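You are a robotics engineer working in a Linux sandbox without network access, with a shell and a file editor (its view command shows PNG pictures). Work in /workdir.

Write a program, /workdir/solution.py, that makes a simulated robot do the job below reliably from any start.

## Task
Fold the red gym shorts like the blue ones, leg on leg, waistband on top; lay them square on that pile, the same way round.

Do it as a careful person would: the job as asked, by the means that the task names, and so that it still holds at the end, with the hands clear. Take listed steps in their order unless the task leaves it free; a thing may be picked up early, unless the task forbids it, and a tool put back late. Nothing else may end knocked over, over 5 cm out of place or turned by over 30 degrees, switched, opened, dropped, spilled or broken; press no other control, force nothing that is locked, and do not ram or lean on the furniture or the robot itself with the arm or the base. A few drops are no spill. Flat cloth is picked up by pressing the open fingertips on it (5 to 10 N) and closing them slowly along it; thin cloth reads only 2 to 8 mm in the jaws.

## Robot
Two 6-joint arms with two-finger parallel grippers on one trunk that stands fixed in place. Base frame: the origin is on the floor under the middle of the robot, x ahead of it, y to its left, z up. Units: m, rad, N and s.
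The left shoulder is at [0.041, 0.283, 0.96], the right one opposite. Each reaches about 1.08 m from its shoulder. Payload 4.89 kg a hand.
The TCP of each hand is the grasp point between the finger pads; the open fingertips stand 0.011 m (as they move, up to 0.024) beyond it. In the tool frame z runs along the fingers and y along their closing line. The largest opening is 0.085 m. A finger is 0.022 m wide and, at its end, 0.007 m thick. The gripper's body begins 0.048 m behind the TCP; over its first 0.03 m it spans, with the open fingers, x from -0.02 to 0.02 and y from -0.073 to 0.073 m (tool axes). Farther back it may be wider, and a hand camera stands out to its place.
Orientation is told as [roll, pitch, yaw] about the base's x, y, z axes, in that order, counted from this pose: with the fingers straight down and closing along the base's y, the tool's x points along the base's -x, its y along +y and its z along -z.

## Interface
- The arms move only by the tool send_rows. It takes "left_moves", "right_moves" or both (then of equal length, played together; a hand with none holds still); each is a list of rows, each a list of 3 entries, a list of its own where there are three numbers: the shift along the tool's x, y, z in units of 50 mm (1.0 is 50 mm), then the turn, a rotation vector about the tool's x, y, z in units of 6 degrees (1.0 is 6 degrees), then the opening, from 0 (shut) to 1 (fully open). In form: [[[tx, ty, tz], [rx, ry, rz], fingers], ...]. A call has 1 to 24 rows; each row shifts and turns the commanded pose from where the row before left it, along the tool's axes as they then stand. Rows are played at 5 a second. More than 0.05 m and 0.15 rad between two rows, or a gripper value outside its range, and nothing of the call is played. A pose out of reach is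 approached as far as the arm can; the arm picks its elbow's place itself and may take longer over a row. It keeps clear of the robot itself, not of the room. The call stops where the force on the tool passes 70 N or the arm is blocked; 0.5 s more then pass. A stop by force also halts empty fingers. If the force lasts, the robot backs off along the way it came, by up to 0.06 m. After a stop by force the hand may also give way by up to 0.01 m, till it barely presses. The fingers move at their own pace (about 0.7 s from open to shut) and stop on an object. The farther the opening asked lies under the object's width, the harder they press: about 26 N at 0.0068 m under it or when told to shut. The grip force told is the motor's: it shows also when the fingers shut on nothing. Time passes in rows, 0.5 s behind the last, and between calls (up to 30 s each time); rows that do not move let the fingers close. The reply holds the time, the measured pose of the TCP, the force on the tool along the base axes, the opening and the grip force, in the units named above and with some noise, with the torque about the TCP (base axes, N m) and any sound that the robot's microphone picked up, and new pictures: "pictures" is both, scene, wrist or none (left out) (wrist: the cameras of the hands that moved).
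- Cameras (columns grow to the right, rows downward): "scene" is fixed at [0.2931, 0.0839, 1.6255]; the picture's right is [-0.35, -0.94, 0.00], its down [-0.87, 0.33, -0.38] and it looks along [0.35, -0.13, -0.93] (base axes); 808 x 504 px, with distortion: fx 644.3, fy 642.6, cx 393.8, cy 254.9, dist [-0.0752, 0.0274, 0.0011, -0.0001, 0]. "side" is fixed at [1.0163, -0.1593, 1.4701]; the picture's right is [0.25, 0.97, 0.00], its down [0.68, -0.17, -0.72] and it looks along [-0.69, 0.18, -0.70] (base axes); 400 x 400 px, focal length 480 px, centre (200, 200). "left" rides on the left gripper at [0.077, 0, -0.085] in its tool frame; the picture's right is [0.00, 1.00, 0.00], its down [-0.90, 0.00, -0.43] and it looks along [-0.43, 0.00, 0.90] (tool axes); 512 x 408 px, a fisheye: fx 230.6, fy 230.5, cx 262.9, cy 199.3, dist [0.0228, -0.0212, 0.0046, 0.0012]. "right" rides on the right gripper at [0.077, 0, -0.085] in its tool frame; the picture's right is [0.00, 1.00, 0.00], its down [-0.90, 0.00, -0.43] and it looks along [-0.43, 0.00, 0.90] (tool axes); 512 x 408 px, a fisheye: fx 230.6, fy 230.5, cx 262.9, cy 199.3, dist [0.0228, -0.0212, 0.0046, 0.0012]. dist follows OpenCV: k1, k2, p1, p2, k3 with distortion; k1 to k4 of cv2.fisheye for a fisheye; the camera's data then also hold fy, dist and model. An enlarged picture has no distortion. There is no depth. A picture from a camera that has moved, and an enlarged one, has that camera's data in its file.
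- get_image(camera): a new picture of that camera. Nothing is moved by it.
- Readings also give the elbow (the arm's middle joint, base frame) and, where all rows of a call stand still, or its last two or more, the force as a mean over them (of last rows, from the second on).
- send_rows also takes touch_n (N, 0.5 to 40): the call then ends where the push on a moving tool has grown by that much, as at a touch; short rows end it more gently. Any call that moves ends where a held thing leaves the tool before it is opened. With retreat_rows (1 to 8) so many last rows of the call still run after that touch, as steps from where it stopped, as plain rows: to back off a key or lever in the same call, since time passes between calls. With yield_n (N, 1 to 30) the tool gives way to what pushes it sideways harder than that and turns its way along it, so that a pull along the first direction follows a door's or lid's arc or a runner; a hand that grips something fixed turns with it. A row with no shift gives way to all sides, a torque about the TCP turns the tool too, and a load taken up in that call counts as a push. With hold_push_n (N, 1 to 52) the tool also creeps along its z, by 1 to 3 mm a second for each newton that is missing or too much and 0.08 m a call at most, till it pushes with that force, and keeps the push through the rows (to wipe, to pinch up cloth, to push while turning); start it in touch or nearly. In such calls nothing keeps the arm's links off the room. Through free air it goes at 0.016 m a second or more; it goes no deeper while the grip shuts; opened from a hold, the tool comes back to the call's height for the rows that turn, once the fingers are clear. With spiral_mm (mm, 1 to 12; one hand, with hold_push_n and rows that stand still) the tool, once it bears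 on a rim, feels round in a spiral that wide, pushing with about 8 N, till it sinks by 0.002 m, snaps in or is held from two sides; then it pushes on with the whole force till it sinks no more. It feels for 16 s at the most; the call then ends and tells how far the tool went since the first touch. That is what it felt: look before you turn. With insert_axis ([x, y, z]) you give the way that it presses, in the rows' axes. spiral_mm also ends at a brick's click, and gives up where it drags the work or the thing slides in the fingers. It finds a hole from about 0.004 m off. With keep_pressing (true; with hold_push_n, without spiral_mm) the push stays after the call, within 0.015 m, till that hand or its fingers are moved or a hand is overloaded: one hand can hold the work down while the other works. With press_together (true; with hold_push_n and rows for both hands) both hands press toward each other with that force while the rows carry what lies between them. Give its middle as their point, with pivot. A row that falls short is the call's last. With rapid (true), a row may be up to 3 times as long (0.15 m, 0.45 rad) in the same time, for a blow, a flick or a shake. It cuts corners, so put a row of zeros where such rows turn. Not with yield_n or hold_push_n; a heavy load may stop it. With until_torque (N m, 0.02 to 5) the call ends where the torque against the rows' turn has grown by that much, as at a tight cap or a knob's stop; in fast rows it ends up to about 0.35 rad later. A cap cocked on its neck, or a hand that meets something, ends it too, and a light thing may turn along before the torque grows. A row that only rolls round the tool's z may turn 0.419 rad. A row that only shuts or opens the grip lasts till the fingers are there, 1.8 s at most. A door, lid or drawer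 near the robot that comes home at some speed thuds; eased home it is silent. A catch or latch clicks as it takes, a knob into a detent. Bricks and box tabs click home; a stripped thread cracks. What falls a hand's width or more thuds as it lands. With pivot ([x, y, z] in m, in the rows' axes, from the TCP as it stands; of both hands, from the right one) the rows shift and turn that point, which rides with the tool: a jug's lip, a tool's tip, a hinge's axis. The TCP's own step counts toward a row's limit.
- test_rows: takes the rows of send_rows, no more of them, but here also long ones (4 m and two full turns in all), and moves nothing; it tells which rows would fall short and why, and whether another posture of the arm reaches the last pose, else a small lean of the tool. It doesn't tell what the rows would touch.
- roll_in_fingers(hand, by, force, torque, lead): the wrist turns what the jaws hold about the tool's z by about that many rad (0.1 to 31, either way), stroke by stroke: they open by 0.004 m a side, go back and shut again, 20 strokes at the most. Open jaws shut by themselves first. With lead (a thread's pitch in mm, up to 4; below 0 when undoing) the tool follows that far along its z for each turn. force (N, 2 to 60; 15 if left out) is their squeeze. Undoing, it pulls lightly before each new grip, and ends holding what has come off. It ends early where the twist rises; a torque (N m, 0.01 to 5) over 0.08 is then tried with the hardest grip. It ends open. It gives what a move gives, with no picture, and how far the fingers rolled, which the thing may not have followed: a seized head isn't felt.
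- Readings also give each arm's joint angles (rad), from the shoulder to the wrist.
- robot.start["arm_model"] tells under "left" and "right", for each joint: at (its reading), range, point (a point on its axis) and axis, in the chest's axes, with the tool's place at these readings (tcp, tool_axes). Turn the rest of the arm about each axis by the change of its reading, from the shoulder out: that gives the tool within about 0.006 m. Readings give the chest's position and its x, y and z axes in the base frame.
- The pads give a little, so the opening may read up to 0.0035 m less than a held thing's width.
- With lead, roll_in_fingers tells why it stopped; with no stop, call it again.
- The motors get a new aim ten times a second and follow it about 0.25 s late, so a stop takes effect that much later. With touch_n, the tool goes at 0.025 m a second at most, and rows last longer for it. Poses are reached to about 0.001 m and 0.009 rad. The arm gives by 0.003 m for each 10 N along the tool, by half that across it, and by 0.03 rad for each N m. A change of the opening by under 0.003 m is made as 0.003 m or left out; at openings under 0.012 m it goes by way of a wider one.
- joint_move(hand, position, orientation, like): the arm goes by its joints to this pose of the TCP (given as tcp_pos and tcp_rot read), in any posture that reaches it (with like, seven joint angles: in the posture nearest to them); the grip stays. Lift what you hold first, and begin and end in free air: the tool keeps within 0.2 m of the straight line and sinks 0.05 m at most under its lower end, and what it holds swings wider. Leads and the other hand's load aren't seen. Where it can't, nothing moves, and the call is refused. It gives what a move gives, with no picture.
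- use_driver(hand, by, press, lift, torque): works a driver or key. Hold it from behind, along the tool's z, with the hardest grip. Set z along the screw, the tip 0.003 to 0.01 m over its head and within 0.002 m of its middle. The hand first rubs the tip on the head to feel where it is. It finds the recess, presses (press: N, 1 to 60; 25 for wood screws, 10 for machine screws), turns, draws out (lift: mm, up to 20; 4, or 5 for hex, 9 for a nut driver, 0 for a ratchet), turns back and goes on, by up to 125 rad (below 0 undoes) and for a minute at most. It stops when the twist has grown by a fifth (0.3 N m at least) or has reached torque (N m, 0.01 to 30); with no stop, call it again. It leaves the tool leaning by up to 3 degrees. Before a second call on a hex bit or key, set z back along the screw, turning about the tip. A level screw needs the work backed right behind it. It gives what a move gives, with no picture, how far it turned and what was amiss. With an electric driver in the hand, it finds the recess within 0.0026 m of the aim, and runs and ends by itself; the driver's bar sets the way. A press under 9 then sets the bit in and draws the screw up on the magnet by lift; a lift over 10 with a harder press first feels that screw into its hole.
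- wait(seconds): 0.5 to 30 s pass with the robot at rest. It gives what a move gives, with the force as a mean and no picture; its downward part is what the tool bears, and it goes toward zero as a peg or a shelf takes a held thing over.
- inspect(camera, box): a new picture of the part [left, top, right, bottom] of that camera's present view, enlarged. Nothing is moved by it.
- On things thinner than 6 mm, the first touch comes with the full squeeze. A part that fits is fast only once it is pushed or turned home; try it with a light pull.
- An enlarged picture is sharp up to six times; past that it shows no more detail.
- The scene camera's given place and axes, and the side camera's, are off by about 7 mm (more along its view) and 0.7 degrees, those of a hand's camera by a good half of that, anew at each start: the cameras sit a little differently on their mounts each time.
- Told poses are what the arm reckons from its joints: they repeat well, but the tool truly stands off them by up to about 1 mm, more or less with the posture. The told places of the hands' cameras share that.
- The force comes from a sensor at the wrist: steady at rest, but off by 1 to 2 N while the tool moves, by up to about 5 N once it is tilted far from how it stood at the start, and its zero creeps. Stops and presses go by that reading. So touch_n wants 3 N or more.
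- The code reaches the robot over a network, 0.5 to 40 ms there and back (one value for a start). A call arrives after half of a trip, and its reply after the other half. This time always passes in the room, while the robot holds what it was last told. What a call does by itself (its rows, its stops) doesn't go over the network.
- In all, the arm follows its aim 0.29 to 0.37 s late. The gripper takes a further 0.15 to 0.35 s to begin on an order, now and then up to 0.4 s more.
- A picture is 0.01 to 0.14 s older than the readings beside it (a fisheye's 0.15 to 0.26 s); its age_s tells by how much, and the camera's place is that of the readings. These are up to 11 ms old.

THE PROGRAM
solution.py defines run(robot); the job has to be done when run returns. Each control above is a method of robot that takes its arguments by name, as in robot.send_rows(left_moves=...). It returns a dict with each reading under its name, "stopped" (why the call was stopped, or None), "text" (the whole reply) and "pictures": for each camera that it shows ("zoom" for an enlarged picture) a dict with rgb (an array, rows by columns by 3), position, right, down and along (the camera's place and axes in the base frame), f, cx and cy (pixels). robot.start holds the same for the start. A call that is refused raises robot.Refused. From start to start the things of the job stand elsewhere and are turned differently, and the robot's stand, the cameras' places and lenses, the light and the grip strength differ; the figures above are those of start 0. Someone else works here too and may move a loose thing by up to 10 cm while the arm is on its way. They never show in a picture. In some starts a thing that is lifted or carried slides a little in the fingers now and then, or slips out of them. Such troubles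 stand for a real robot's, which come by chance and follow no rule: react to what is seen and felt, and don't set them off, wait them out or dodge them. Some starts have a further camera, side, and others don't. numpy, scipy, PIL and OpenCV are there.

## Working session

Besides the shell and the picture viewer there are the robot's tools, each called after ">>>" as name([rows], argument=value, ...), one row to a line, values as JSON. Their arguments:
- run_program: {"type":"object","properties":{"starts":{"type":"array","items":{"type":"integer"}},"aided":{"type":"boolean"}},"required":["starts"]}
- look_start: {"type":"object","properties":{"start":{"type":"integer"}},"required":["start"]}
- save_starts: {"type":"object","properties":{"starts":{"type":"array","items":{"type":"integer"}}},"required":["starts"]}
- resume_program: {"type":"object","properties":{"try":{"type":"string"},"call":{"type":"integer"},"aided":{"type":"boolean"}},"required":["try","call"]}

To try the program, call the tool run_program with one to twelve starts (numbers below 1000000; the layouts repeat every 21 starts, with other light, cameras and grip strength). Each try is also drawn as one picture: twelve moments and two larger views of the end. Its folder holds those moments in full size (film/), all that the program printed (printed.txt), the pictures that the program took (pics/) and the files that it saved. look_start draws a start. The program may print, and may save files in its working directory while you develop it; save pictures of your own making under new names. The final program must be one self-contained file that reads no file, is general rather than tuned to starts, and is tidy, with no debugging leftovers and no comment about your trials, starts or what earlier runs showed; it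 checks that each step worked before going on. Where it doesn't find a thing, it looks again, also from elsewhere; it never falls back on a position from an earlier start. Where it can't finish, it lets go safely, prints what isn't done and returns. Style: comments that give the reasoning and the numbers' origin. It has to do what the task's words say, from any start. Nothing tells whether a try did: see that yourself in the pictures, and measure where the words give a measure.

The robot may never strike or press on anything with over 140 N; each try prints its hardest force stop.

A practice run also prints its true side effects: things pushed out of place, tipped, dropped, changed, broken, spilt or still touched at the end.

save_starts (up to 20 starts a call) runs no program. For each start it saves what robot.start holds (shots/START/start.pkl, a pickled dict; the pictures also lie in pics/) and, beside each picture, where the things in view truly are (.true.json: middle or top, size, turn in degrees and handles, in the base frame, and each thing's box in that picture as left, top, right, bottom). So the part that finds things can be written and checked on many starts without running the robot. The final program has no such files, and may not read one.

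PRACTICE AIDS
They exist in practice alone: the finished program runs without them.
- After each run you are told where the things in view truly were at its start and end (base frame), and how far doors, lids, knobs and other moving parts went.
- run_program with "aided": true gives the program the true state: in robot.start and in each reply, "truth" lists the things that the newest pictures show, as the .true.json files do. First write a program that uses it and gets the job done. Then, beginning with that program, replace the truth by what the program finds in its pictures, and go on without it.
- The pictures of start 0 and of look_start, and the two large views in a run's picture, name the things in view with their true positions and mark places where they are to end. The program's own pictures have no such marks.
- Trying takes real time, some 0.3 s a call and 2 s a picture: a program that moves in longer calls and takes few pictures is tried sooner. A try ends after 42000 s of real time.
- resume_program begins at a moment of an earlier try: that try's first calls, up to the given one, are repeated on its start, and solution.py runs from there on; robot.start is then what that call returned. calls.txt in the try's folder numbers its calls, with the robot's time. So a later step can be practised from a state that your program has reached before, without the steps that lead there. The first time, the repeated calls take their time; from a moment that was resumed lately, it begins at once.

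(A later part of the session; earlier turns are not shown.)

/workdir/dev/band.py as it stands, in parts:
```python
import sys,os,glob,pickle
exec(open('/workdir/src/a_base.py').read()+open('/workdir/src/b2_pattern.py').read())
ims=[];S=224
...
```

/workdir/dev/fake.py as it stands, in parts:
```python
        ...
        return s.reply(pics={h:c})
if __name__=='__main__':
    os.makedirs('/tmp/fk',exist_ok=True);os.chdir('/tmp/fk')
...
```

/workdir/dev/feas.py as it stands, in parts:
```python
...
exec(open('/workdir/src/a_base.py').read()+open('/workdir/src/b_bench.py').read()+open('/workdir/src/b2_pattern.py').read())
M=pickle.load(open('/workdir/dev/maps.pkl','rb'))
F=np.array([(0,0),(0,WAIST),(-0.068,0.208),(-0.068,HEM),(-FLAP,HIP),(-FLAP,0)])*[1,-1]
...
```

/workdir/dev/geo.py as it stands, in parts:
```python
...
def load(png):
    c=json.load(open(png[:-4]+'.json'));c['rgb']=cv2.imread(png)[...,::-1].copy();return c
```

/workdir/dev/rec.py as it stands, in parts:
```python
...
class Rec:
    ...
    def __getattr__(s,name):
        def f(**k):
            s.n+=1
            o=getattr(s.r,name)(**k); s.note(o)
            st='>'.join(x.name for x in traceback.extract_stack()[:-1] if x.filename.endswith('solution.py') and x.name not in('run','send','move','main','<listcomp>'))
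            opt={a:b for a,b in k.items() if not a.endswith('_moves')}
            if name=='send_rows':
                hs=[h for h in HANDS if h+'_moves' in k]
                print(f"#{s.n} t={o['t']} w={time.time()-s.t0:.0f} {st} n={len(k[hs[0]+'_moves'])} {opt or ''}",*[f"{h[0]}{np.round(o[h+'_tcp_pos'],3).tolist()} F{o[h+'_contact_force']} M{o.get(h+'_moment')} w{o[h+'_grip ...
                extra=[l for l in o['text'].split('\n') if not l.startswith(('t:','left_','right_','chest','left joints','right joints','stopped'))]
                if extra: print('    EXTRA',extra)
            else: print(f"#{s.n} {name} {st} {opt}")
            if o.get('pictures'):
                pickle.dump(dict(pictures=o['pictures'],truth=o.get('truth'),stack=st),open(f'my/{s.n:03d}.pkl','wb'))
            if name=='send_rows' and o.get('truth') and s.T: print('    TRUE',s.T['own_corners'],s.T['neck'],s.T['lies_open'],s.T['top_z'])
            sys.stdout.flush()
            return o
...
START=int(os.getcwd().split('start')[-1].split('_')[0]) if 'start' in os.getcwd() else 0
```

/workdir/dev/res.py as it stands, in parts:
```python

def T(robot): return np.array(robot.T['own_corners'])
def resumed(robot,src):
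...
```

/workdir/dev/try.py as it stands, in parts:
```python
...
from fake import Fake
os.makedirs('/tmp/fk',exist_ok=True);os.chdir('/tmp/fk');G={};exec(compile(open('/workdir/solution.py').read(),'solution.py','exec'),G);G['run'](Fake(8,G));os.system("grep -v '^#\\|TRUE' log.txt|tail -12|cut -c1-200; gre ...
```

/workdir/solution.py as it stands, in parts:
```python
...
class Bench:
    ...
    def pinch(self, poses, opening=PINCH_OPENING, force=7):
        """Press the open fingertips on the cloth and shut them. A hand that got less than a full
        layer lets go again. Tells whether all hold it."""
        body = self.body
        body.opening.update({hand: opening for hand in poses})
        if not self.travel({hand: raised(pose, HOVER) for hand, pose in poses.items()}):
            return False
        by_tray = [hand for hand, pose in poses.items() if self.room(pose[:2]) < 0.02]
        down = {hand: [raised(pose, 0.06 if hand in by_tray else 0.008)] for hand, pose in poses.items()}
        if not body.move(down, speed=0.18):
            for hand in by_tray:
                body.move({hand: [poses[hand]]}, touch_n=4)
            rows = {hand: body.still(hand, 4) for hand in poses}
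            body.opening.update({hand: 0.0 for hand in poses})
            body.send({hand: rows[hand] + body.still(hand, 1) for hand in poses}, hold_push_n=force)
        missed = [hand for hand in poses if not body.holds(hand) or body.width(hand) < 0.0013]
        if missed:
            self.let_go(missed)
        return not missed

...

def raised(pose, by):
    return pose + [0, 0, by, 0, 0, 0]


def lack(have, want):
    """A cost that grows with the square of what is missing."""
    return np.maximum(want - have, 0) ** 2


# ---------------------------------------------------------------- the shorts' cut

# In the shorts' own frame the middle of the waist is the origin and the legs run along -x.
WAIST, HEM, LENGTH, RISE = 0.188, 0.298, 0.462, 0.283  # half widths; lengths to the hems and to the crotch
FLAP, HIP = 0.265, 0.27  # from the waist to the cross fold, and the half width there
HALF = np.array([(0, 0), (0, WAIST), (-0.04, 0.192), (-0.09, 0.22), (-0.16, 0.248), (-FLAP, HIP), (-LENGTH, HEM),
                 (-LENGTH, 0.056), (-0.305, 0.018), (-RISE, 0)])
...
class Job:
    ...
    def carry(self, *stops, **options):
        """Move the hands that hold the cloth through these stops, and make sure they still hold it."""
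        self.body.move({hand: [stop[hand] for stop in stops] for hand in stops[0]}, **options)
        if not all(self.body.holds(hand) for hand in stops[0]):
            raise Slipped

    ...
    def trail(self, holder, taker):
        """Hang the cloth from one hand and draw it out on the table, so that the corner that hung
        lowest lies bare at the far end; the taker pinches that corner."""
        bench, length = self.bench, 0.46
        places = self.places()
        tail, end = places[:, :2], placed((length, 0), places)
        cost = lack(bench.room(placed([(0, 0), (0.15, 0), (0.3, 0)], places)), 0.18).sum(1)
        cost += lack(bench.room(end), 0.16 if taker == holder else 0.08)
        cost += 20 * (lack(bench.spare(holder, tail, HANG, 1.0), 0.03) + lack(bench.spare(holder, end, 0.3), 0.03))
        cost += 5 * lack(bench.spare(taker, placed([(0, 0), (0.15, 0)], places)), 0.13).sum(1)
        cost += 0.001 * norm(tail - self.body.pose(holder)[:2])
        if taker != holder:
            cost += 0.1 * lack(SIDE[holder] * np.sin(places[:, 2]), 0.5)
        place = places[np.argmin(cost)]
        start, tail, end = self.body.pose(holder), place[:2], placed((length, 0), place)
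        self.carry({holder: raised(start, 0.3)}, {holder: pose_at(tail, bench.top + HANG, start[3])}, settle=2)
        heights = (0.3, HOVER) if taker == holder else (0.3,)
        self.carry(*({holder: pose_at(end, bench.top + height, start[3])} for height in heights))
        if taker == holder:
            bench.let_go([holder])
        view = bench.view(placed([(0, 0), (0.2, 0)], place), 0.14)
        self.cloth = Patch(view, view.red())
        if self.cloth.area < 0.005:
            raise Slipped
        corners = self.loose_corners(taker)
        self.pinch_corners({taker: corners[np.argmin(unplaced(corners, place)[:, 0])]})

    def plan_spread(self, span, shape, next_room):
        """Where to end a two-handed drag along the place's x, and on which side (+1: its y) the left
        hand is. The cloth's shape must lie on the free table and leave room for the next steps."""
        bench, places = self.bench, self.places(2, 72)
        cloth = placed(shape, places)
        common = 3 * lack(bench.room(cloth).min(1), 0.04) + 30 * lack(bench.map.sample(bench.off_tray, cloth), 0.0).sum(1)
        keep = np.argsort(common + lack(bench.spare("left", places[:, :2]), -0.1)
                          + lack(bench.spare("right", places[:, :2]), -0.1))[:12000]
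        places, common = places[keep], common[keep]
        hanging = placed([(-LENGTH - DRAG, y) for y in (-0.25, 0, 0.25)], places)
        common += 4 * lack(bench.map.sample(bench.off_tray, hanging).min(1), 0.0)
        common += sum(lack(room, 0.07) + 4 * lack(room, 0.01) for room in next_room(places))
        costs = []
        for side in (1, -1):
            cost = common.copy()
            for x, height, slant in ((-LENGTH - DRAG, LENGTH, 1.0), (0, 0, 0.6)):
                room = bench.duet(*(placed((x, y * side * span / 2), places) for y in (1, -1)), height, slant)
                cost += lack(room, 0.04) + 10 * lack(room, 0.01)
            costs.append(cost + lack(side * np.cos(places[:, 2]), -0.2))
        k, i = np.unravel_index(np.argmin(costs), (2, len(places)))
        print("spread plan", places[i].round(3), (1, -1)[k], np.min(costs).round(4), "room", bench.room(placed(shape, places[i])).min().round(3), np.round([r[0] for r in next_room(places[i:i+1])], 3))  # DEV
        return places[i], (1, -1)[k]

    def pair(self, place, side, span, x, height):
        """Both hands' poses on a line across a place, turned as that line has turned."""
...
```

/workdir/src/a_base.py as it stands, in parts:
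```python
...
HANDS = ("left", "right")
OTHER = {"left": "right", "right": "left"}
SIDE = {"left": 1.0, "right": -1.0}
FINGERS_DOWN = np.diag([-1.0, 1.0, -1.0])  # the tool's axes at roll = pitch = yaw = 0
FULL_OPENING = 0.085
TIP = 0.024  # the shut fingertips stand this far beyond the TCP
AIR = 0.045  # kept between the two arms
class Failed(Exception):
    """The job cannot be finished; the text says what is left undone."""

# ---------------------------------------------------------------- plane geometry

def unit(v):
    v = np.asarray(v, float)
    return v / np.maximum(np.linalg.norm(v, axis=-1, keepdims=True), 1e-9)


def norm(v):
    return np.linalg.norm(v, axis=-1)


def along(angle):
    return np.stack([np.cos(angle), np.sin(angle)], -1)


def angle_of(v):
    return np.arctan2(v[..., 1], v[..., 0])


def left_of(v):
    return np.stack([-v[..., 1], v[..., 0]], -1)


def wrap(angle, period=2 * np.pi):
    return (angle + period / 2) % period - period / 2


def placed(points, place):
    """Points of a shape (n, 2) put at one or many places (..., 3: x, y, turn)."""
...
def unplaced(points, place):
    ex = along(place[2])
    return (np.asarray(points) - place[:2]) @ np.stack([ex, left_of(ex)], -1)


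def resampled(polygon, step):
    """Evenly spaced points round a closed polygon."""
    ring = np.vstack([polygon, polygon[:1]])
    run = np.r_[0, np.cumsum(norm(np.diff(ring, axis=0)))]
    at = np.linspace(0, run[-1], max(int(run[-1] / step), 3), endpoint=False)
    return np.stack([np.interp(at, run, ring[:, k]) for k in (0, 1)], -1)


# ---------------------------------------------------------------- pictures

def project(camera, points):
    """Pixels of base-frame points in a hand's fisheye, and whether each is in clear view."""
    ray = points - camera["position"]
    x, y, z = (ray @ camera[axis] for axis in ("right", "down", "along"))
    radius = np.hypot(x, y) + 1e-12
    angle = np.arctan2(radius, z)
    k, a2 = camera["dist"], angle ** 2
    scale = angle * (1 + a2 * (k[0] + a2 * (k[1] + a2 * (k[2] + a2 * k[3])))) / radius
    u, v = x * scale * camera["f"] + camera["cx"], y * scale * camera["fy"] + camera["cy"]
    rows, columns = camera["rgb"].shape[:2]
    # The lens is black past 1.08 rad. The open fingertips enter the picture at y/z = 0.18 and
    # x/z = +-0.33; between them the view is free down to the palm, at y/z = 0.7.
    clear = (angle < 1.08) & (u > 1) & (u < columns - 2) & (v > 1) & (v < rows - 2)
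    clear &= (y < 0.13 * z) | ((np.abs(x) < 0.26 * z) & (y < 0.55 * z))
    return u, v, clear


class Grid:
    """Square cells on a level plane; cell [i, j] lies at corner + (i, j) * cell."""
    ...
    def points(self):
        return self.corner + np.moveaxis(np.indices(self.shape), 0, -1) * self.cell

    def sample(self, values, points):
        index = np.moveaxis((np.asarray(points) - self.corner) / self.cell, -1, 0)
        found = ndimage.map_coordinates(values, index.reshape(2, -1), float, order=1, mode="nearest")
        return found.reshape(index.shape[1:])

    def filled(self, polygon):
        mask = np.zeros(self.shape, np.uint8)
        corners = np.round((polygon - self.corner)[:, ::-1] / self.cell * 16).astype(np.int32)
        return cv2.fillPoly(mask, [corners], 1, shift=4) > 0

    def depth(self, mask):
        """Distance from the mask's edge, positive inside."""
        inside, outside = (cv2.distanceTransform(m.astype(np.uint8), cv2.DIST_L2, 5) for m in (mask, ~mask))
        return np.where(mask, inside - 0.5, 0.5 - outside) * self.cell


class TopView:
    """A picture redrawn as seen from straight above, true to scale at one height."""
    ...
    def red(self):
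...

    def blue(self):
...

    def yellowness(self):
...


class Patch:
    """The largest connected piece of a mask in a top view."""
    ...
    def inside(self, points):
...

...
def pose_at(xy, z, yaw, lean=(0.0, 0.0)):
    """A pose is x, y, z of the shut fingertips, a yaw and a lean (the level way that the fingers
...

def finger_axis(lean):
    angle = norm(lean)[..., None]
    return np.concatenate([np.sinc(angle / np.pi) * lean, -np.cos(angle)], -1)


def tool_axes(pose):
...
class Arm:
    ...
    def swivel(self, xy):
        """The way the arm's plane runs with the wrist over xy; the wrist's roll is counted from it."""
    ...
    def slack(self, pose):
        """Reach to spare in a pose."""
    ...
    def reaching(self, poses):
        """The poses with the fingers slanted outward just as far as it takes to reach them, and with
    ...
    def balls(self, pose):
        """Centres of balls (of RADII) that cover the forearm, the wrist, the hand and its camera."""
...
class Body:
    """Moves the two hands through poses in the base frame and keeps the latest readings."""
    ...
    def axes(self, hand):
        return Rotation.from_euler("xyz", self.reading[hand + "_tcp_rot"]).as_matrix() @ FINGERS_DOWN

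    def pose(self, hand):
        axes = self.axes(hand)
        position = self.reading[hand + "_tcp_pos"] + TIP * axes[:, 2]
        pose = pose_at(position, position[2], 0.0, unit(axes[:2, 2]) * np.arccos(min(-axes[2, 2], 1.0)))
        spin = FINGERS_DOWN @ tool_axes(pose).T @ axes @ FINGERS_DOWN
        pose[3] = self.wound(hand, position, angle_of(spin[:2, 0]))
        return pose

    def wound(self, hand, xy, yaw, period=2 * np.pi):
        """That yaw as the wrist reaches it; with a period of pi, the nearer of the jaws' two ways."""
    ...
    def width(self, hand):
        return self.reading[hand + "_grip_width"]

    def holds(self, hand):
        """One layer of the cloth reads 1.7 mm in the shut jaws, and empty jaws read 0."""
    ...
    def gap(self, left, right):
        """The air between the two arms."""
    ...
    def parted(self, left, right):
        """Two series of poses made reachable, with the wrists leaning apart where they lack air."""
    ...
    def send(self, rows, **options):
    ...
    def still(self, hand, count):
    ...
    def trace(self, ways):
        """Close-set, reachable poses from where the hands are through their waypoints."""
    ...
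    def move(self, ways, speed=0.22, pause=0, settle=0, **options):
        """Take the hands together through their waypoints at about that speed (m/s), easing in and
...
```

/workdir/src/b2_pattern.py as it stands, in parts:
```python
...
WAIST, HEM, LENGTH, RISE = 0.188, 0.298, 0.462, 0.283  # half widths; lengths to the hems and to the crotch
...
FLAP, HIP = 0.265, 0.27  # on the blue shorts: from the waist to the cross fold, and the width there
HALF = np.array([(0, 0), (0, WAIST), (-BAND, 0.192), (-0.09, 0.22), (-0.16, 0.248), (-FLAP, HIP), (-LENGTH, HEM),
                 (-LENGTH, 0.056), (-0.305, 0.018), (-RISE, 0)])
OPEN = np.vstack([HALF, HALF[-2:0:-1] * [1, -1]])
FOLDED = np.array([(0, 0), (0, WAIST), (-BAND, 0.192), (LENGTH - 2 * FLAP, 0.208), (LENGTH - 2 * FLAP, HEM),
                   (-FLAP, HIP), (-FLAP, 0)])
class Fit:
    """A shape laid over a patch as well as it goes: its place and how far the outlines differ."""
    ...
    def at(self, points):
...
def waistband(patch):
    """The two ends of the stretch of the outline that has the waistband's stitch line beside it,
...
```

View /workdir/pics/a.png

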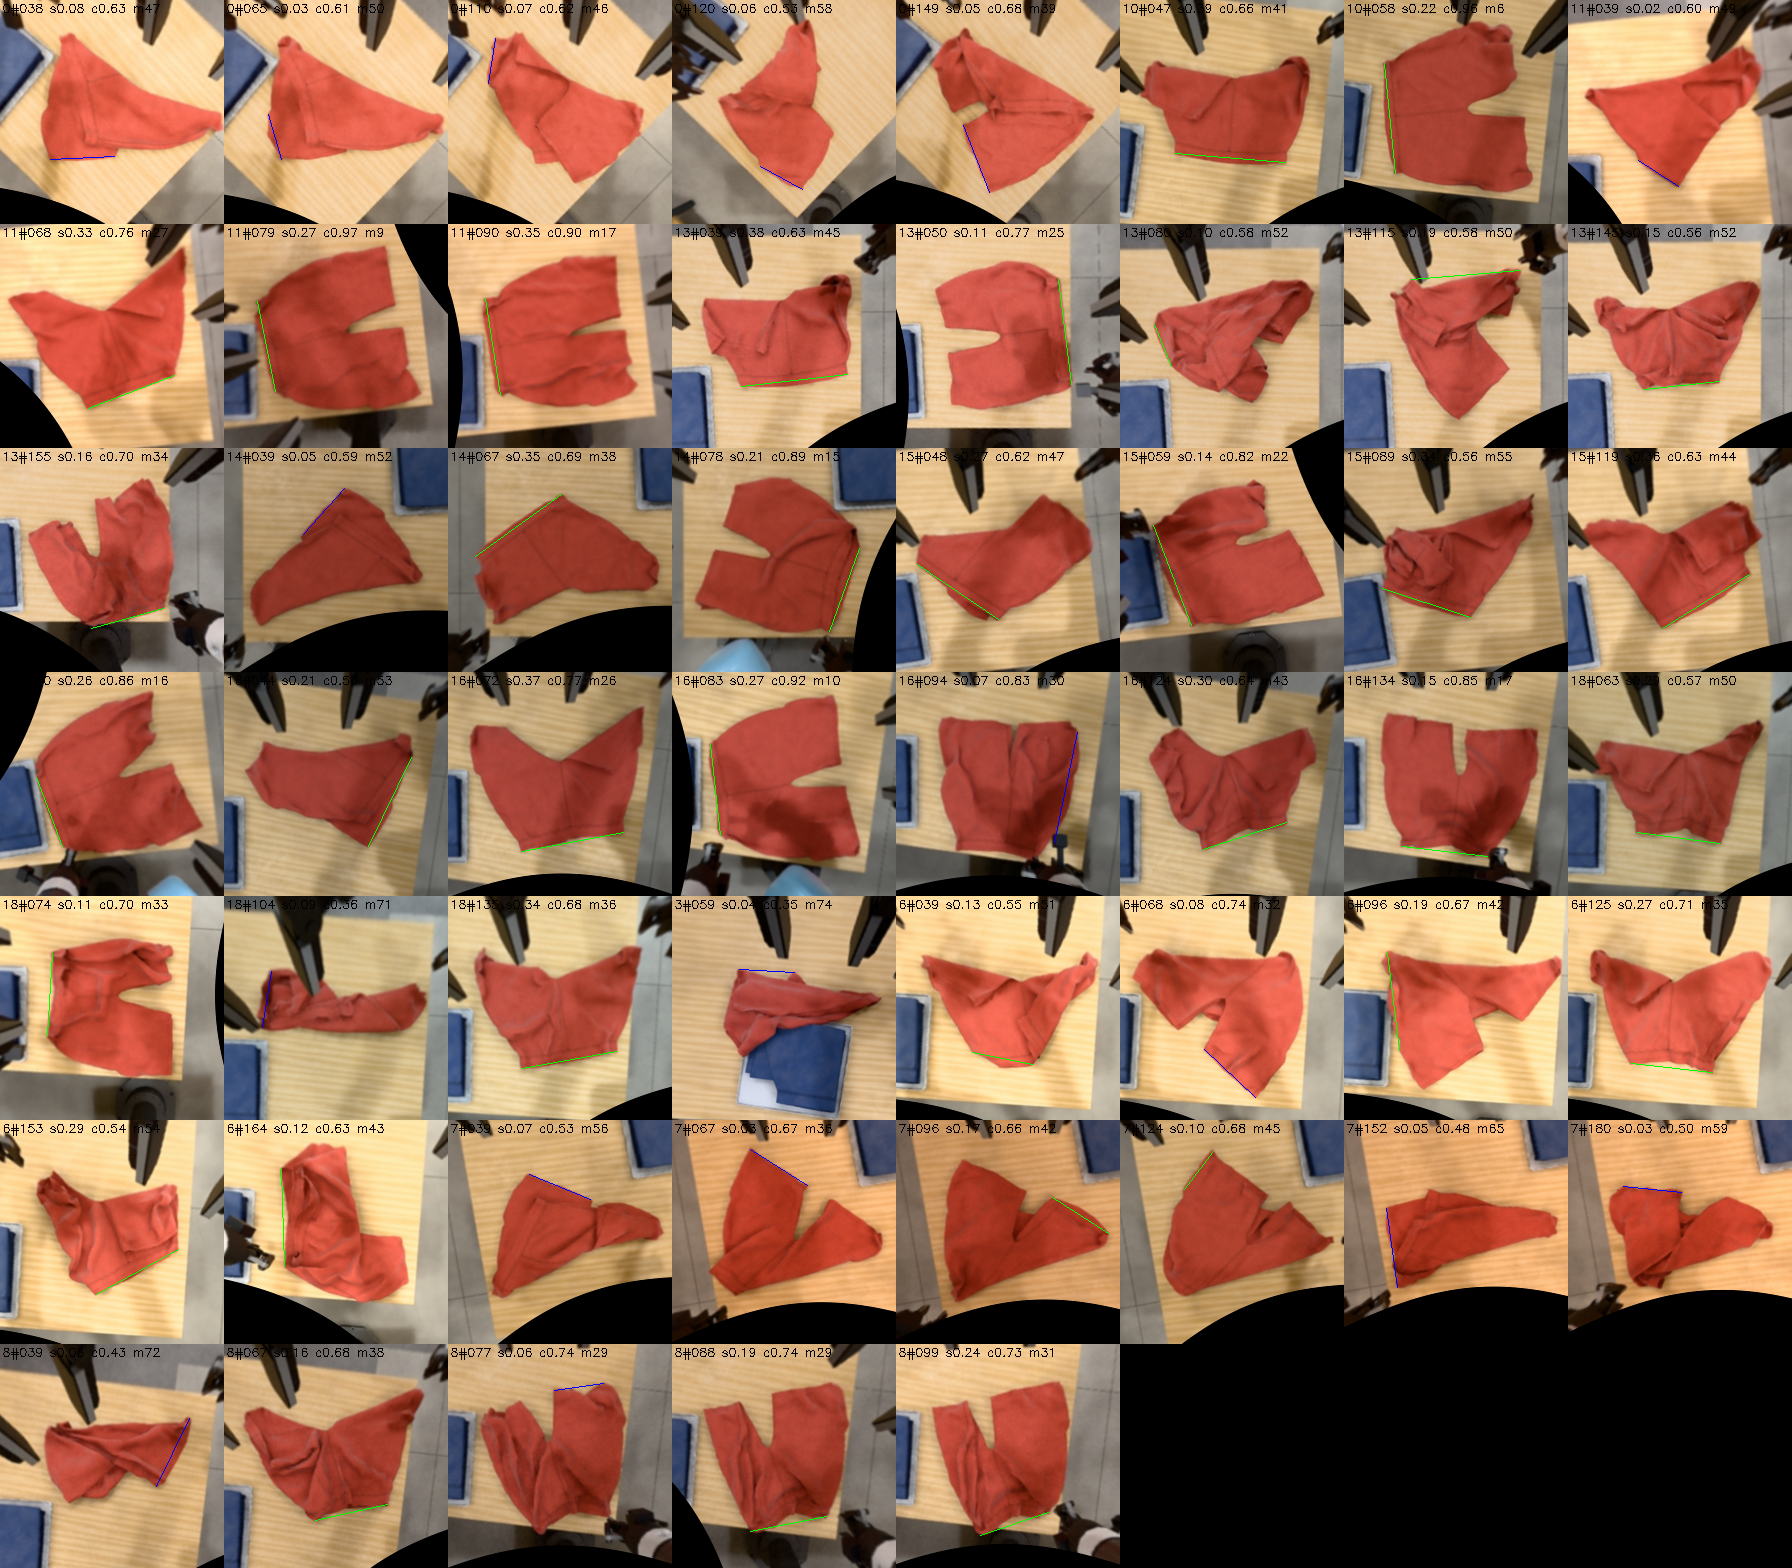

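```bash
cd /workdir && cat > dev/fitsheet.py <<'E'
# fitsheet.py shape size cols run:start:call ...  pictures redrawn in the fitted shape's frame, contrast raised
import sys,os,glob,pickle
exec(open('/workdir/src/a_base.py').read()+open('/workdir/src/b2_pattern.py').read())
def draw(f,shape,S,h=0.754,guess=None,ME=None,note=''):
    d=pickle.load(open(f,'rb'));cam=list(d['pictures'].values())[0]
    v=TopView(cam,Grid(cam['position'][:2],0.7,0.002),h);p=Patch(v,v.red());fit=Fit(p,shape,guess)
    lo,hi=shape.min(0)-0.04,shape.max(0)+0.04;cell=(hi-lo).max()/S;g=Grid((lo+hi)/2,(hi-lo)/2,cell)
    u,w,_=project(cam,np.dstack([fit.at(g.points().reshape(-1,2)).reshape(g.shape+(2,)),np.full(g.shape,h)]))
    im=cv2.remap(cam['rgb'].astype(np.float32),u.astype(np.float32),w.astype(np.float32),2)
    m=np.median(v.rgb[...,0][p.mask]);im=np.clip(im*(200/m)*np.clip(im[...,:1]/m,0,1.1)**2,0,255).astype(np.uint8)[::-1,::-1,::-1].copy()
    px=lambda q:(np.array(g.shape)-1-(q-g.corner)/cell)[...,::-1].round().astype(np.int32)
    cv2.polylines(im,[px(shape)],True,(255,255,0),1)
    for t in d['truth'] or []:
        if t['name'].startswith('red'):
            for q in t['own_corners']+[t['neck']]: cv2.circle(im,tuple(map(int,px(unplaced(q[:2],fit.place)))),2+int((q[2]-h+0.004)*200),(255,255,255),1)
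    cv2.putText(im,f"{f.split('start')[1].split('/')[0]}#{f[-7:-4]} c{fit.cover:.2f} m{fit.mean*1000:.0f} w{fit.worst*1000:.0f}"+note,(2,12),0,0.4,(0,0,0),1);return im
def save(ims,C):
    H=max(i.shape[0] for i in ims);W=max(i.shape[1] for i in ims);ims=[np.pad(i,((0,H-i.shape[0]),(0,W-i.shape[1]),(0,0))) for i in ims]
    while len(ims)%C: ims.append(ims[0]*0)
    cv2.imwrite('/workdir/pics/a.png',np.vstack([np.hstack(ims[k:k+C]) for k in range(0,len(ims),C)]))
if __name__=='__main__':
    save([draw('/workdir/runs/%03d_start%d/my/%03d.pkl'%tuple(map(int,a.split(':'))),eval(sys.argv[1]),int(sys.argv[2])) for a in sys.argv[4:]],int(sys.argv[3]))
E
python dev/fitsheet.py OPEN 420 4 9:11:79 9:16:83 9:15:130 9:11:90 9:13:50 9:10:58 9:15:59 9:14:78
```

```text
(no output)
```

View /workdir/pics/a.png

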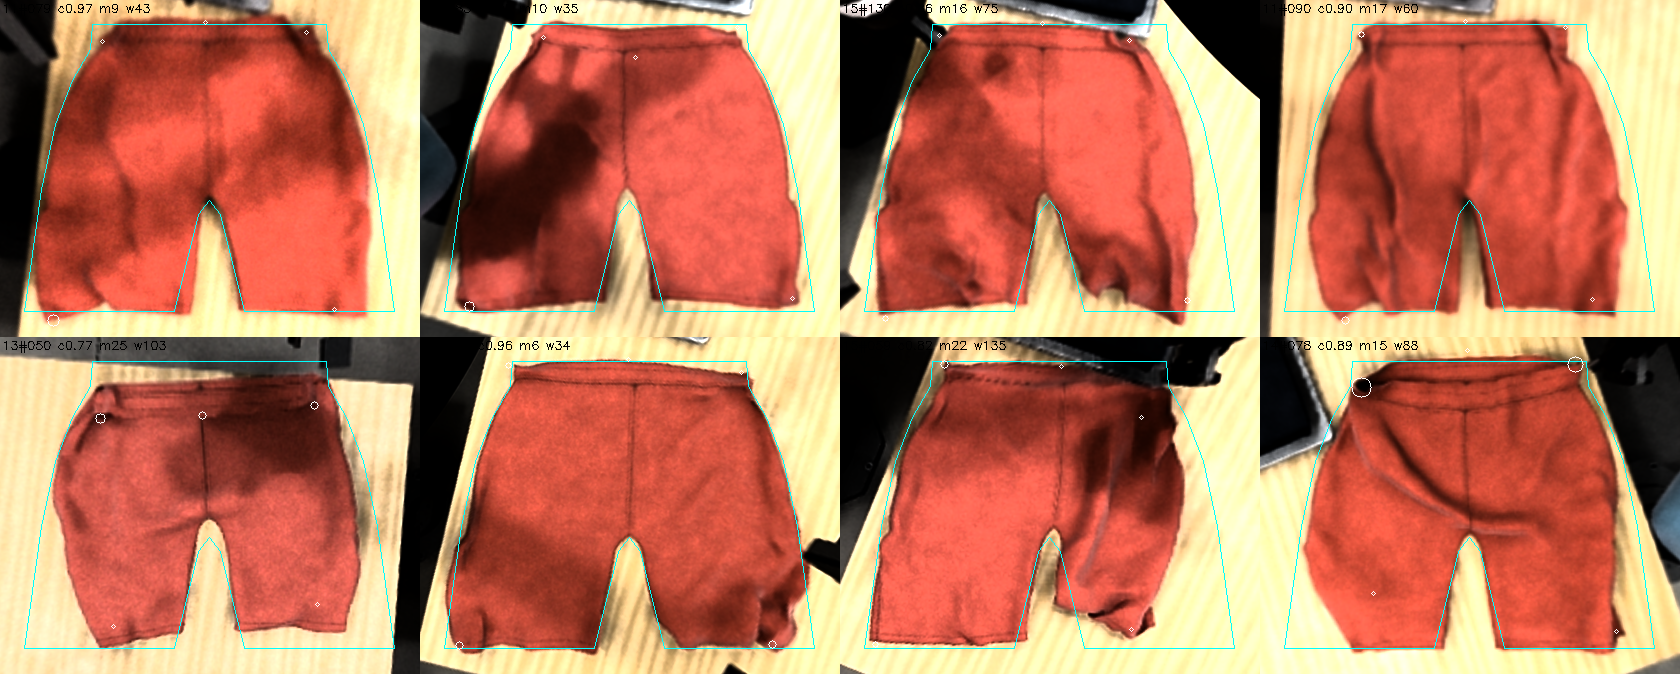

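```bash
cd /workdir && python - <<'E'
p='src/a_base.py';s=open(p).read()
s=s.replace('''def finger_axis(lean):''','''def raised(pose, by):
    return pose + [0, 0, by, 0, 0, 0]


def shorter(opening):
    """How much shorter open fingers are than shut ones: they swing on links of 0.057 m."""
    return 0.057 - np.sqrt(0.057 ** 2 - (opening / 2 - 0.006) ** 2)


def skew_of(pair):
    """How far the line between the hands' points is turned from side by side."""
    return wrap(angle_of(pair["left"] - pair["right"]) - np.pi / 2)


def finger_axis(lean):''')
s=s.replace('''def resampled(polygon, step):''','''def lack(have, want):
    """A cost that grows with the square of what is missing."""
    return np.maximum(want - have, 0) ** 2


def resampled(polygon, step):''')
s=s.replace('''# ---------------------------------------------------------------- plane geometry''','''class Setback(Exception):
    """A step did not work: look again and go on from what is seen."""


# ---------------------------------------------------------------- plane geometry''')
open(p,'w').write(s)
E
cat > src/b_bench.py <<'E'


# ---------------------------------------------------------------- table, eyes and fingers

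PINCH_OPENING = 0.04  # gathers a pleat 20 mm high, about half the length of a finger pad
HOVER = 0.14  # fingertips this far over the table clear the crumpled shorts (0.11 m high)
PILE_HEIGHT = 0.036  # the tray's floor and two folded shorts
TRAY = np.array([0.16, 0.175])  # half sizes: its rim stands out by 26 mm round the pile


class Bench:
    """Knows the table and the pile on it; looks at the cloth, pinches it, strokes it and lets it go."""

    def __init__(self, robot):
        self.robot, self.body = robot, Body(robot)
        self.arm = self.body.arm
        self.lens = {hand: self._in_tool_frame(hand, robot.start["pictures"][hand]) for hand in HANDS}
        self.mount_error = {hand: np.zeros(3) for hand in HANDS}
        self.map = Grid((0.8, 0.0), (0.65, 1.4), 0.008)  # all that the arms can reach
        self.top = None  # the table's height
        self.table = None  # on the map: how far inside the table's edge
        self.pile = None  # the place of the top blue shorts
        self.side = None  # the sign of y on which they have their side seam
        self.pushed = 0.0  # how far the robot has pushed the tray along that y

    def _in_tool_frame(self, hand, camera):
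        axes = self.body.axes(hand)
        lens = dict(camera, **{axis: camera[axis] @ axes for axis in ("right", "down", "along")})
        lens["position"] = (camera["position"] - self.body.reading[hand + "_tcp_pos"]) @ axes
        return lens

    def picture(self, hand):
        camera = self.robot.get_image(camera=hand)["pictures"][hand]
        return dict(camera, position=camera["position"] + self.body.axes(hand) @ self.mount_error[hand])

    # ---- room

    def on_table(self, points):
        return self.map.sample(self.table, points)

    def tray_middle(self, pushed):
        return placed((-FLAP / 2, self.side * HEM / 2 + pushed - self.pushed), self.pile)

    def off_tray(self, points, pushed=None):
        """How far outside the tray the points lie, as it stands or once it is pushed that far."""
        middle = self.tray_middle(self.pushed if pushed is None else pushed)
        beyond = np.abs(unplaced(points, np.r_[middle, self.pile[2]])) - TRAY
        return norm(np.maximum(beyond, 0)) + np.minimum(beyond.max(-1), 0)

    def room(self, points, pushed=None):
        """How far inside the free part of the table the points lie."""
        return np.minimum(self.on_table(points), self.off_tray(points, pushed))

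    def spare(self, hand, points, height=0.0, slant=0.45):
        """Room for a hand over these points: within its reach and 0.33 m clear of the trunk's axis."""
        return np.minimum(self.arm[hand].spare(points, self.top + height, slant), points[..., 0] - 0.33)

    def duet(self, left, right, height=0.0, slant=0.45, roughly=False):
        """Room for both hands over these points at once: reach to spare and, unless roughly, air
        between the arms when the wrists lean apart a little."""
        spots, across = {"left": left, "right": right}, unit(left - right)
        reach = np.minimum(*(self.spare(hand, spots[hand], height, slant) for hand in HANDS))
        if roughly:
            return reach
        poses = {}
        for hand in HANDS:
            height_and_yaw = np.tile((self.top + height, -SIDE[hand]), (len(left), 1))
            poses[hand] = self.arm[hand].reaching(np.c_[spots[hand], height_and_yaw, -0.25 * SIDE[hand] * across])
        return np.minimum(reach, self.body.gap(**poses) - AIR)

    def share(self, one, other):
        """Which hands take two points, and with how much room."""
        pairs = np.array([one, other]), np.array([other, one])
        rooms = self.duet(*pairs, slant=0.7)
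        crossed = np.abs(skew_of(dict(zip(HANDS, pairs)))) > 2.3
        best = np.argmax(rooms - crossed)
        return (HANDS, HANDS[::-1])[best], rooms[best]

    def nearest_hand(self, point):
        return min(HANDS, key=lambda hand: norm(point - self.arm[hand].foot[:2]))

    # ---- moving about

    def rest(self, hand):
        return pose_at((0.42, 0.58 * SIDE[hand]), self.arm[hand].foot[2] + 0.2, 0.0)

    def clash(self, ways):
        """Whether the arms would come too near to each other on these ways."""
        paths = self.body.trace(ways)
        left, right = (paths[hand][::2] if hand in ways else self.body.pose(hand)[None] for hand in HANDS)
        gaps = self.body.gap(left, right)
        return gaps.min() < min(AIR / 2, gaps[0] - 0.005)

    def travel(self, goals, settle=0):
        """Bring empty hands to their goals, by way of their rest if they are in each other's way.
        Tells whether they got there."""
        ways = {hand: [goal] for hand, goal in goals.items()}
        if self.clash(ways):
            aside = {hand: [self.rest(hand)] for hand in HANDS if not self.body.holds(hand)}
            if self.clash({**aside, **ways}):
                self.body.move(aside, speed=0.45)
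            else:
                ways = {**aside, **ways}
            if self.clash(ways):
                return False
        self.body.move(ways, speed=0.45, settle=settle)
        return self.arrived(goals)

    def arrived(self, goals):
        return all(norm(self.body.pose(hand)[:3] - goal[:3]) < 0.025 for hand, goal in goals.items())

    # ---- looking

    def viewpoint(self, points, hands):
        """The hand and pose that see all these points of the table from the nearest and steepest."""
        middle = (points.min(0) + points.max(0)) / 2
        spots = np.c_[points, np.full(len(points), self.top)]
        best = (np.inf, None, None)
        for hand in hands:
            heading = self.arm[hand].heading(middle)
            back, ahead, height, turn, slant = (a.reshape(-1, 1) for a in np.meshgrid(
                (0, 0.08, 0.16, 0.26, 0.45), (-0.04, 0.02, 0.08), np.arange(HOVER, 0.7, 0.06),
                np.linspace(-1.5, 1.5, 7), (0, 0.2, 0.4)))
            yaw = heading + turn
            xy = middle - back * along(heading) + ahead * along(yaw[:, 0])
            poses = np.hstack([xy, self.top + height, yaw, slant * along(heading)])
            poses = poses[(self.arm[hand].slack(poses) > 0) & (poses[:, 0] > 0.35)]
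            if not len(poses):
                continue
            axes = tool_axes(poses)
            tcp = poses[:, :3] - TIP * axes[:, :, 2]
            clear = project(self.lens[hand], (spots - tcp[:, None]) @ axes)[2]
            eye = tcp + axes @ self.lens[hand]["position"] - [*middle, self.top]
            now = self.body.pose(hand)
            cost = 20 * (1 - clear.mean(1)) + eye[:, 2] + norm(eye[:, :2]) / eye[:, 2]
            cost += 0.1 * norm(poses[:, :3] - now[:3]) + 0.02 * np.abs(poses[:, 3] - now[3])
            other = self.body.pose(OTHER[hand]) if self.body.holds(OTHER[hand]) else self.rest(OTHER[hand])
            cost += 200 * np.maximum(AIR + 0.03 - self.body.gap(**{hand: poses, OTHER[hand]: other}), 0)
            if cost.min() < best[0]:
                best = (cost.min(), hand, poses[np.argmin(cost)])
        return best[1:]

    def view(self, points, margin, height=0.004):
        """A top view, by an empty hand's camera, of these points and a margin round them."""
        ring = (np.reshape(points, (-1, 1, 2)) + margin * along(np.arange(8) * np.pi / 4)).reshape(-1, 2)
        ring = resampled(cv2.convexHull(ring.astype(np.float32))[:, 0].astype(float), 0.05)
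        empty = [hand for hand in HANDS if not self.body.holds(hand)]
        hand, pose = self.viewpoint(ring, empty)
        if hand is None:
            raise Setback("no hand's camera can get to that part of the table")
        self.body.opening.update(dict.fromkeys(empty, FULL_OPENING))
        # Two still rows and the call's own 0.5 s cover the arm's lag (0.37 s) and the picture's age (0.26 s).
        self.travel({**{idle: self.rest(idle) for idle in empty}, hand: pose}, settle=2)
        grid = Grid((ring.min(0) + ring.max(0)) / 2, np.ptp(ring, axis=0) / 2 + 0.15, 0.002)
        return TopView(self.picture(hand), grid, self.top + height)

    def find(self, colour, points, margin=0.05, height=0.004):
        """The patch of that colour expected round these points; looks again until it is seen whole."""
        for _ in range(4):
            view = self.view(points, margin, height)
            patch = Patch(view, colour(view) & (self.on_table(view.grid.points()) > -0.06))
            if patch.area > 0.015 and patch.whole:
                break
            points, margin = (patch.outline, 0.1) if patch.area > 0.015 else (points, margin + 0.2)
        if patch.area < 0.015:  # a third of what the shorts cover in a tight heap
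            raise Failed(f"the {colour.__name__} shorts are not to be seen on the table")
        return patch

    def calibrate(self, hand, target):
        """Find how far a hand's camera is off. It looks at the shorts twice from one spot, turned half
        round: its error turns with it, whatever the shape of what it sees."""
        arm, grid = self.arm[hand], Grid(target, 0.35, 0.002)
        eye = target + min(arm.spare(target, self.top + 0.36, 0.0) - 0.08, 0) * along(arm.heading(target))
        self.body.opening[hand] = FULL_OPENING
        for _ in range(3):
            views, turns = [], []
            for yaw in arm.heading(eye) + np.array([-0.5, 0.5]) * np.pi:
                pose = pose_at(eye + self.lens[hand]["position"][0] * along(yaw), self.top + 0.36, yaw)
                if not self.travel({hand: pose, OTHER[hand]: self.rest(OTHER[hand])}, settle=2):
                    return
                views.append(TopView(self.picture(hand), grid, self.top + 0.02))
                turns.append(self.body.axes(hand)[:2, :2])
            both = grid.depth(views[0].clear & views[1].clear)
            first, second = (Patch(view, view.red()) for view in views)
            rim = first.outline[grid.sample(both, first.outline) > 0.03] if min(first.area, second.area) > 0.005 else []
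            if len(rim) < 60:
                return
            fit = least_squares(lambda shift: second.inside(rim + shift), (0.001, 0.001), loss="soft_l1", f_scale=0.002)
            print("calibrate", hand, fit.x, np.abs(fit.fun).mean(), len(rim))  # DEV
            self.mount_error[hand][:2] += np.linalg.solve(turns[0] - turns[1], fit.x)
            if norm(fit.x) < 0.004:  # repeated until the two views agree, in case the shorts were moved meanwhile
                return

    def survey(self):
        """Find the table, its height, the pile and the red shorts; returns the shorts' patch."""
        for ahead, aside, slant in ((0.56, 0.3, 0.2), (0.75, 0.35, 0.4), (0.5, 0.6, 0.1)):
            height = self.arm["left"].foot[2] + 0.35  # as high as upright fingers get
            self.body.move({hand: [pose_at((ahead, aside * SIDE[hand]), height, 0.0, (slant, 0.0))]
                            for hand in HANDS}, speed=0.45, settle=2)
            cameras = [self.picture(hand) for hand in HANDS]
            views = [TopView(camera, self.map, height - 0.55) for camera in cameras]
            heaps = [Patch(view, view.red()) for view in views]
            if min(heap.area for heap in heaps) > 0.015:
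                break
        else:
            raise Failed("the red shorts are not to be seen")
        # The two sight lines to the heap cross a little above the table; a touch then gives its height.
        rays = [np.r_[heap.middle, view.height] - view.eye for heap, view in zip(heaps, views)]
        lengths = np.linalg.lstsq(np.stack([rays[0], -rays[1]], 1), views[1].eye - views[0].eye, rcond=None)[0]
        self.top = (views[0].eye + lengths[0] * rays[0])[2] - 0.02
        self.feel_table(self.chart(cameras))
        return self.chart(cameras)

    def chart(self, cameras):
        """Map the table top and the pile on it; returns the red patch."""
        views = [TopView(camera, self.map, self.top) for camera in cameras]
        seen = views[0].clear | views[1].clear

        def agreed(masks):
            """What both cameras put at the same place lies at the table's height."""
            return seen & np.all([mask | ~view.clear for mask, view in zip(masks, views)], 0)

        heap = Patch(views[0], agreed([view.red() for view in views]))
        tops = []
        for view in views:
            beside = view.clear & ~view.red() & (heap.depth < -0.02) & (heap.depth > -0.1)
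            hue, light = view.yellowness(), view.rgb[..., 0]
            wood = (hue > 0.6 * np.median(hue[beside])) & (light > 0.6 * np.median(light[beside]))
            tops.append(wood | view.red())
        wood = Patch(views[0], ndimage.binary_opening(agreed(tops), iterations=3))
        self.table = self.map.depth(self.map.filled(cv2.convexHull(wood.outline.astype(np.float32))[:, 0]))
        pile = Patch(views[0], agreed([view.blue() for view in views]) & (self.table > -0.1))
        if pile.area < 0.015:
            pile = self.find(TopView.blue, wood.outline)
        self.fit_pile(pile)
        return heap

    def fit_pile(self, patch):
        fits = {side: Fit(patch, FOLDED * [1, side]) for side in (1, -1)}
        self.side = min(fits, key=lambda side: fits[side].mean)
        self.pile = fits[self.side].place
        print("pile", self.side, self.pile.round(3), [round(f.mean, 4) for f in fits.values()])  # DEV

    def look_at_pile(self):
        self.fit_pile(self.find(TopView.blue, placed(FOLDED * [1, self.side], self.pile), 0.06, PILE_HEIGHT))

    def feel_table(self, heap):
        hand, points = self.nearest_hand(heap.middle), self.map.points()
        clearance = np.minimum.reduce([self.room(points), -heap.depth, self.spare(hand, points, slant=0.0) + 0.05])
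        spot = points.reshape(-1, 2)[np.argmax(np.minimum(clearance, 0.12) - 0.05 * norm(points - heap.middle))]
        yaw = self.arm[hand].heading(spot)
        self.body.opening[hand] = PINCH_OPENING
        self.travel({hand: pose_at(spot, self.top + HOVER, yaw)})
        self.body.move({hand: [pose_at(spot, self.top + 0.04, yaw)]})
        if not self.body.move({hand: [pose_at(spot, self.top - 0.07, yaw)]}, touch_n=5):
            raise Failed("the table is not where it was seen")
        self.top = self.body.pose(hand)[2] + shorter(PINCH_OPENING)
        self.lift([hand])

    # ---- touching

    def push_tray(self, pushed):
        """Slide the tray sideways until it is that far from where it stood. Both open fingertips push
        at the middle of its rim, so that it goes straight."""
        body, start, end = self.body, self.tray_middle(self.pushed), self.tray_middle(pushed)
        way = unit(end - start)
        touch = start - (TRAY[1] + 0.011) * way  # a finger is 0.022 m wide
        hand = self.nearest_hand(touch + (end - start) / 2)
        yaw, z = body.wound(hand, touch, angle_of(way), np.pi), self.top + 0.004 - shorter(FULL_OPENING)
        first, last, clear = (pose_at(touch + run * way, z, yaw) for run in (-0.035, *(norm(end - start) - [0, 0.02])))
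        body.opening[hand] = FULL_OPENING
        stopped = (not self.travel({hand: raised(first, HOVER)})
                   or body.move({hand: [raised(first, PILE_HEIGHT + 0.01)]})
                   or body.move({hand: [first]}, touch_n=12))
        if not stopped:
            stopped = body.move({hand: [last, clear]}, speed=0.12)
            self.pile, self.pushed = self.pile + np.r_[end - start, 0], pushed
        self.lift([hand])
        if stopped:
            raise Setback("the tray could not be pushed")

    def stance(self, points, closing, turn=None):
        """Poses with both fingertips on the table at these points, closing as nearly along these
        angles as reach and the other arm allow. The tips stay level only if a hand slants about its
        closing line. Each wrist keeps room to roll by its turn afterwards."""
        body, choices, costs = self.body, {}, {}
        for hand, point in points.items():
            skew, slant = (a.ravel() for a in np.meshgrid(np.linspace(-1.5, 1.5, 31), np.linspace(-0.6, 0.8, 29)))
            lead = turn[hand] / 2 if turn else 0.0
            yaw = body.wound(hand, point, closing[hand] + np.pi / 2 + skew + lead, np.pi) - lead
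            z = self.top + 0.011 * np.abs(np.sin(slant))  # a slanted finger stands on its edge
            choices[hand] = np.c_[np.tile(point, (len(z), 1)), z, yaw, slant[:, None] * along(yaw)]
            costs[hand] = 2 * skew ** 2 + slant ** 2 + 1e5 * lack(self.arm[hand].slack(choices[hand]), 0.005)
            costs[hand] += np.abs(yaw - self.arm[hand].swivel(point)) > 2.8
        poses = {hand: body.pose(hand) for hand in HANDS if body.holds(hand)}
        for weight in (0, 30, 100, 300, 1000, 10000):  # rising, so that both hands give way alike
            for hand in points:
                cost = costs[hand]
                if weight and len(poses) == 2 and body.gap(**poses) < AIR:
                    cost = cost + weight * lack(body.gap(**{**poses, hand: choices[hand]}), AIR + 0.005)
                    poses[hand] = choices[hand][np.argmin(cost)]
                poses.setdefault(hand, choices[hand][np.argmin(cost)])
        return {hand: poses[hand] for hand in points}

    def pinch(self, poses, opening, force):
        """Press the open fingertips on the cloth and shut them. A hand that got less than a full
        layer (1.3 mm) lets go again. Tells whether all hold it."""
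        body = self.body
        body.opening.update(dict.fromkeys(poses, opening))
        if not self.travel({hand: raised(pose, HOVER) for hand, pose in poses.items()}):
            return False
        by_tray = [hand for hand, pose in poses.items() if self.off_tray(pose[:2]) < opening / 2]
        down = {hand: [raised(pose, PILE_HEIGHT + 0.02 if hand in by_tray else 0.008)] for hand, pose in poses.items()}
        if not body.move(down, speed=0.18):
            for hand in by_tray:
                body.move({hand: [poses[hand]]}, touch_n=4)
            rows = {hand: body.still(hand, 4) for hand in poses}
            body.opening.update(dict.fromkeys(poses, 0.0))
            body.send({hand: rows[hand] + body.still(hand, 1) for hand in poses}, hold_push_n=force)
        missed = [hand for hand in poses if not body.holds(hand) or body.width(hand) < 0.0013]
        if missed:
            self.let_go(missed)
        return not missed

    def rub(self, paths, force):
        """Draw the fingertips over the table along these poses, pressing with that force. A hand with
        only one pose holds the cloth down meanwhile. The fingers stay apart, lest they catch it."""
        body, count = self.body, max(map(len, paths.values()))
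        sliding = [hand for hand, path in paths.items() if len(path) > 1]
        paths = body.parted(**{hand: raised(np.broadcast_to(path, (count, 6)), 0.008) for hand, path in paths.items()})
        body.opening.update(dict.fromkeys(HANDS, 0.025))
        if not self.travel({hand: raised(path[0], 0.08) for hand, path in paths.items()}) or self.clash(paths):
            return
        stopped = body.move({hand: path[:1] for hand, path in paths.items()}, speed=0.18)
        for hand in HANDS:
            if hand not in sliding and not stopped:
                stopped = body.send({hand: body.still(hand, 3)}, hold_push_n=12, keep_pressing=True)
        if not stopped:
            body.move({hand: paths[hand][1:] for hand in sliding}, speed=0.11, pause=3, hold_push_n=force)
        self.lift(HANDS)

    def lift(self, hands):
        """Raise empty hands clear of the cloth. Leaving it may end the call, so there is a second go."""
        for _ in range(2):
            poses = {hand: self.body.pose(hand) for hand in hands}
            if not self.body.move({hand: [raised(pose, max(self.top + HOVER - pose[2], 0.03))]
                                   for hand, pose in poses.items()}):
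                return

    def let_go(self, hands, opening=PINCH_OPENING):
        self.body.grip(hands, opening)
        self.lift(hands)
E
cat > src/c_open.py <<'E'


# ---------------------------------------------------------------- where to work

DRAG = 0.03  # cloth is laid down this far short of its place and drawn on, which pulls it straight
UPSIDE_DOWN = np.array([(0, 0.3), (0, -0.3), (-0.43, -0.2), (-0.43, 0.2)])  # the shorts as laid by their hems
# The side seam bulges. Held at these two points, only 12 mm of it lie beyond the line between the hands.
SEAM_GRIPS = np.array([(-0.085, 0.217), (-0.41, 0.29)])
CROSS_GRIPS = np.array([(-FLAP, 0.02), (-FLAP, HIP - 0.02)])  # the ends of the cross fold
SLIDE_GRIPS = np.array([(-0.11, 0.11), (-0.36, 0.16)])  # the middles of the halved shorts' upper and lower part


class Planner:
    """Chooses places on the table where the cloth has room and both hands can do the next steps."""

    def __init__(self, bench):
        self.bench = bench

    def places(self, step, turns):
        points = self.bench.map.points()[::step, ::step].reshape(-1, 2)
        near = np.minimum(*(self.bench.spare(hand, points) for hand in HANDS)) > -0.3
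        points = points[near & (self.bench.on_table(points) > 0.01)]
        return np.c_[np.repeat(points, turns, 0), np.tile(np.arange(turns) * 2 * np.pi / turns, len(points))]

    def grip_costs(self, places, stops, roughly=False):
        """The cost of taking two points of the cloth through stops of (points, height, slant): with
        the left hand at the first point, and with the right hand there."""
        costs = np.zeros((2, len(places)))
        for points, height, slant in stops:
            one, other = placed(points[0], places), placed(points[1], places)
            room = np.array([self.bench.duet(*pair, height, slant, roughly) for pair in ((one, other), (other, one))])
            costs += lack(room, 0.06) + 10 * lack(room, 0.01)
        return costs

    def lying_cost(self, shape, places, pushed=None):
        room = self.bench.room(placed(np.vstack([shape, resampled(shape, 0.1)]), places), pushed).min(1)
        return lack(room, 0.07) + 10 * lack(room, 0.025)

    @staticmethod
    def best(places, cost):
        """The place of least cost; a rough cost first sorts out the hopeless ones."""
        places = places[np.argsort(cost(places, True))[:2500]]
        costs = cost(places, False)
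        return places[np.argmin(costs)], costs.min()

    def trail(self, holder, taker, length):
        """Where one hand draws the hanging cloth out (from the origin along x), for the taker to reach its tail."""
        bench, places = self.bench, self.places(3, 36)
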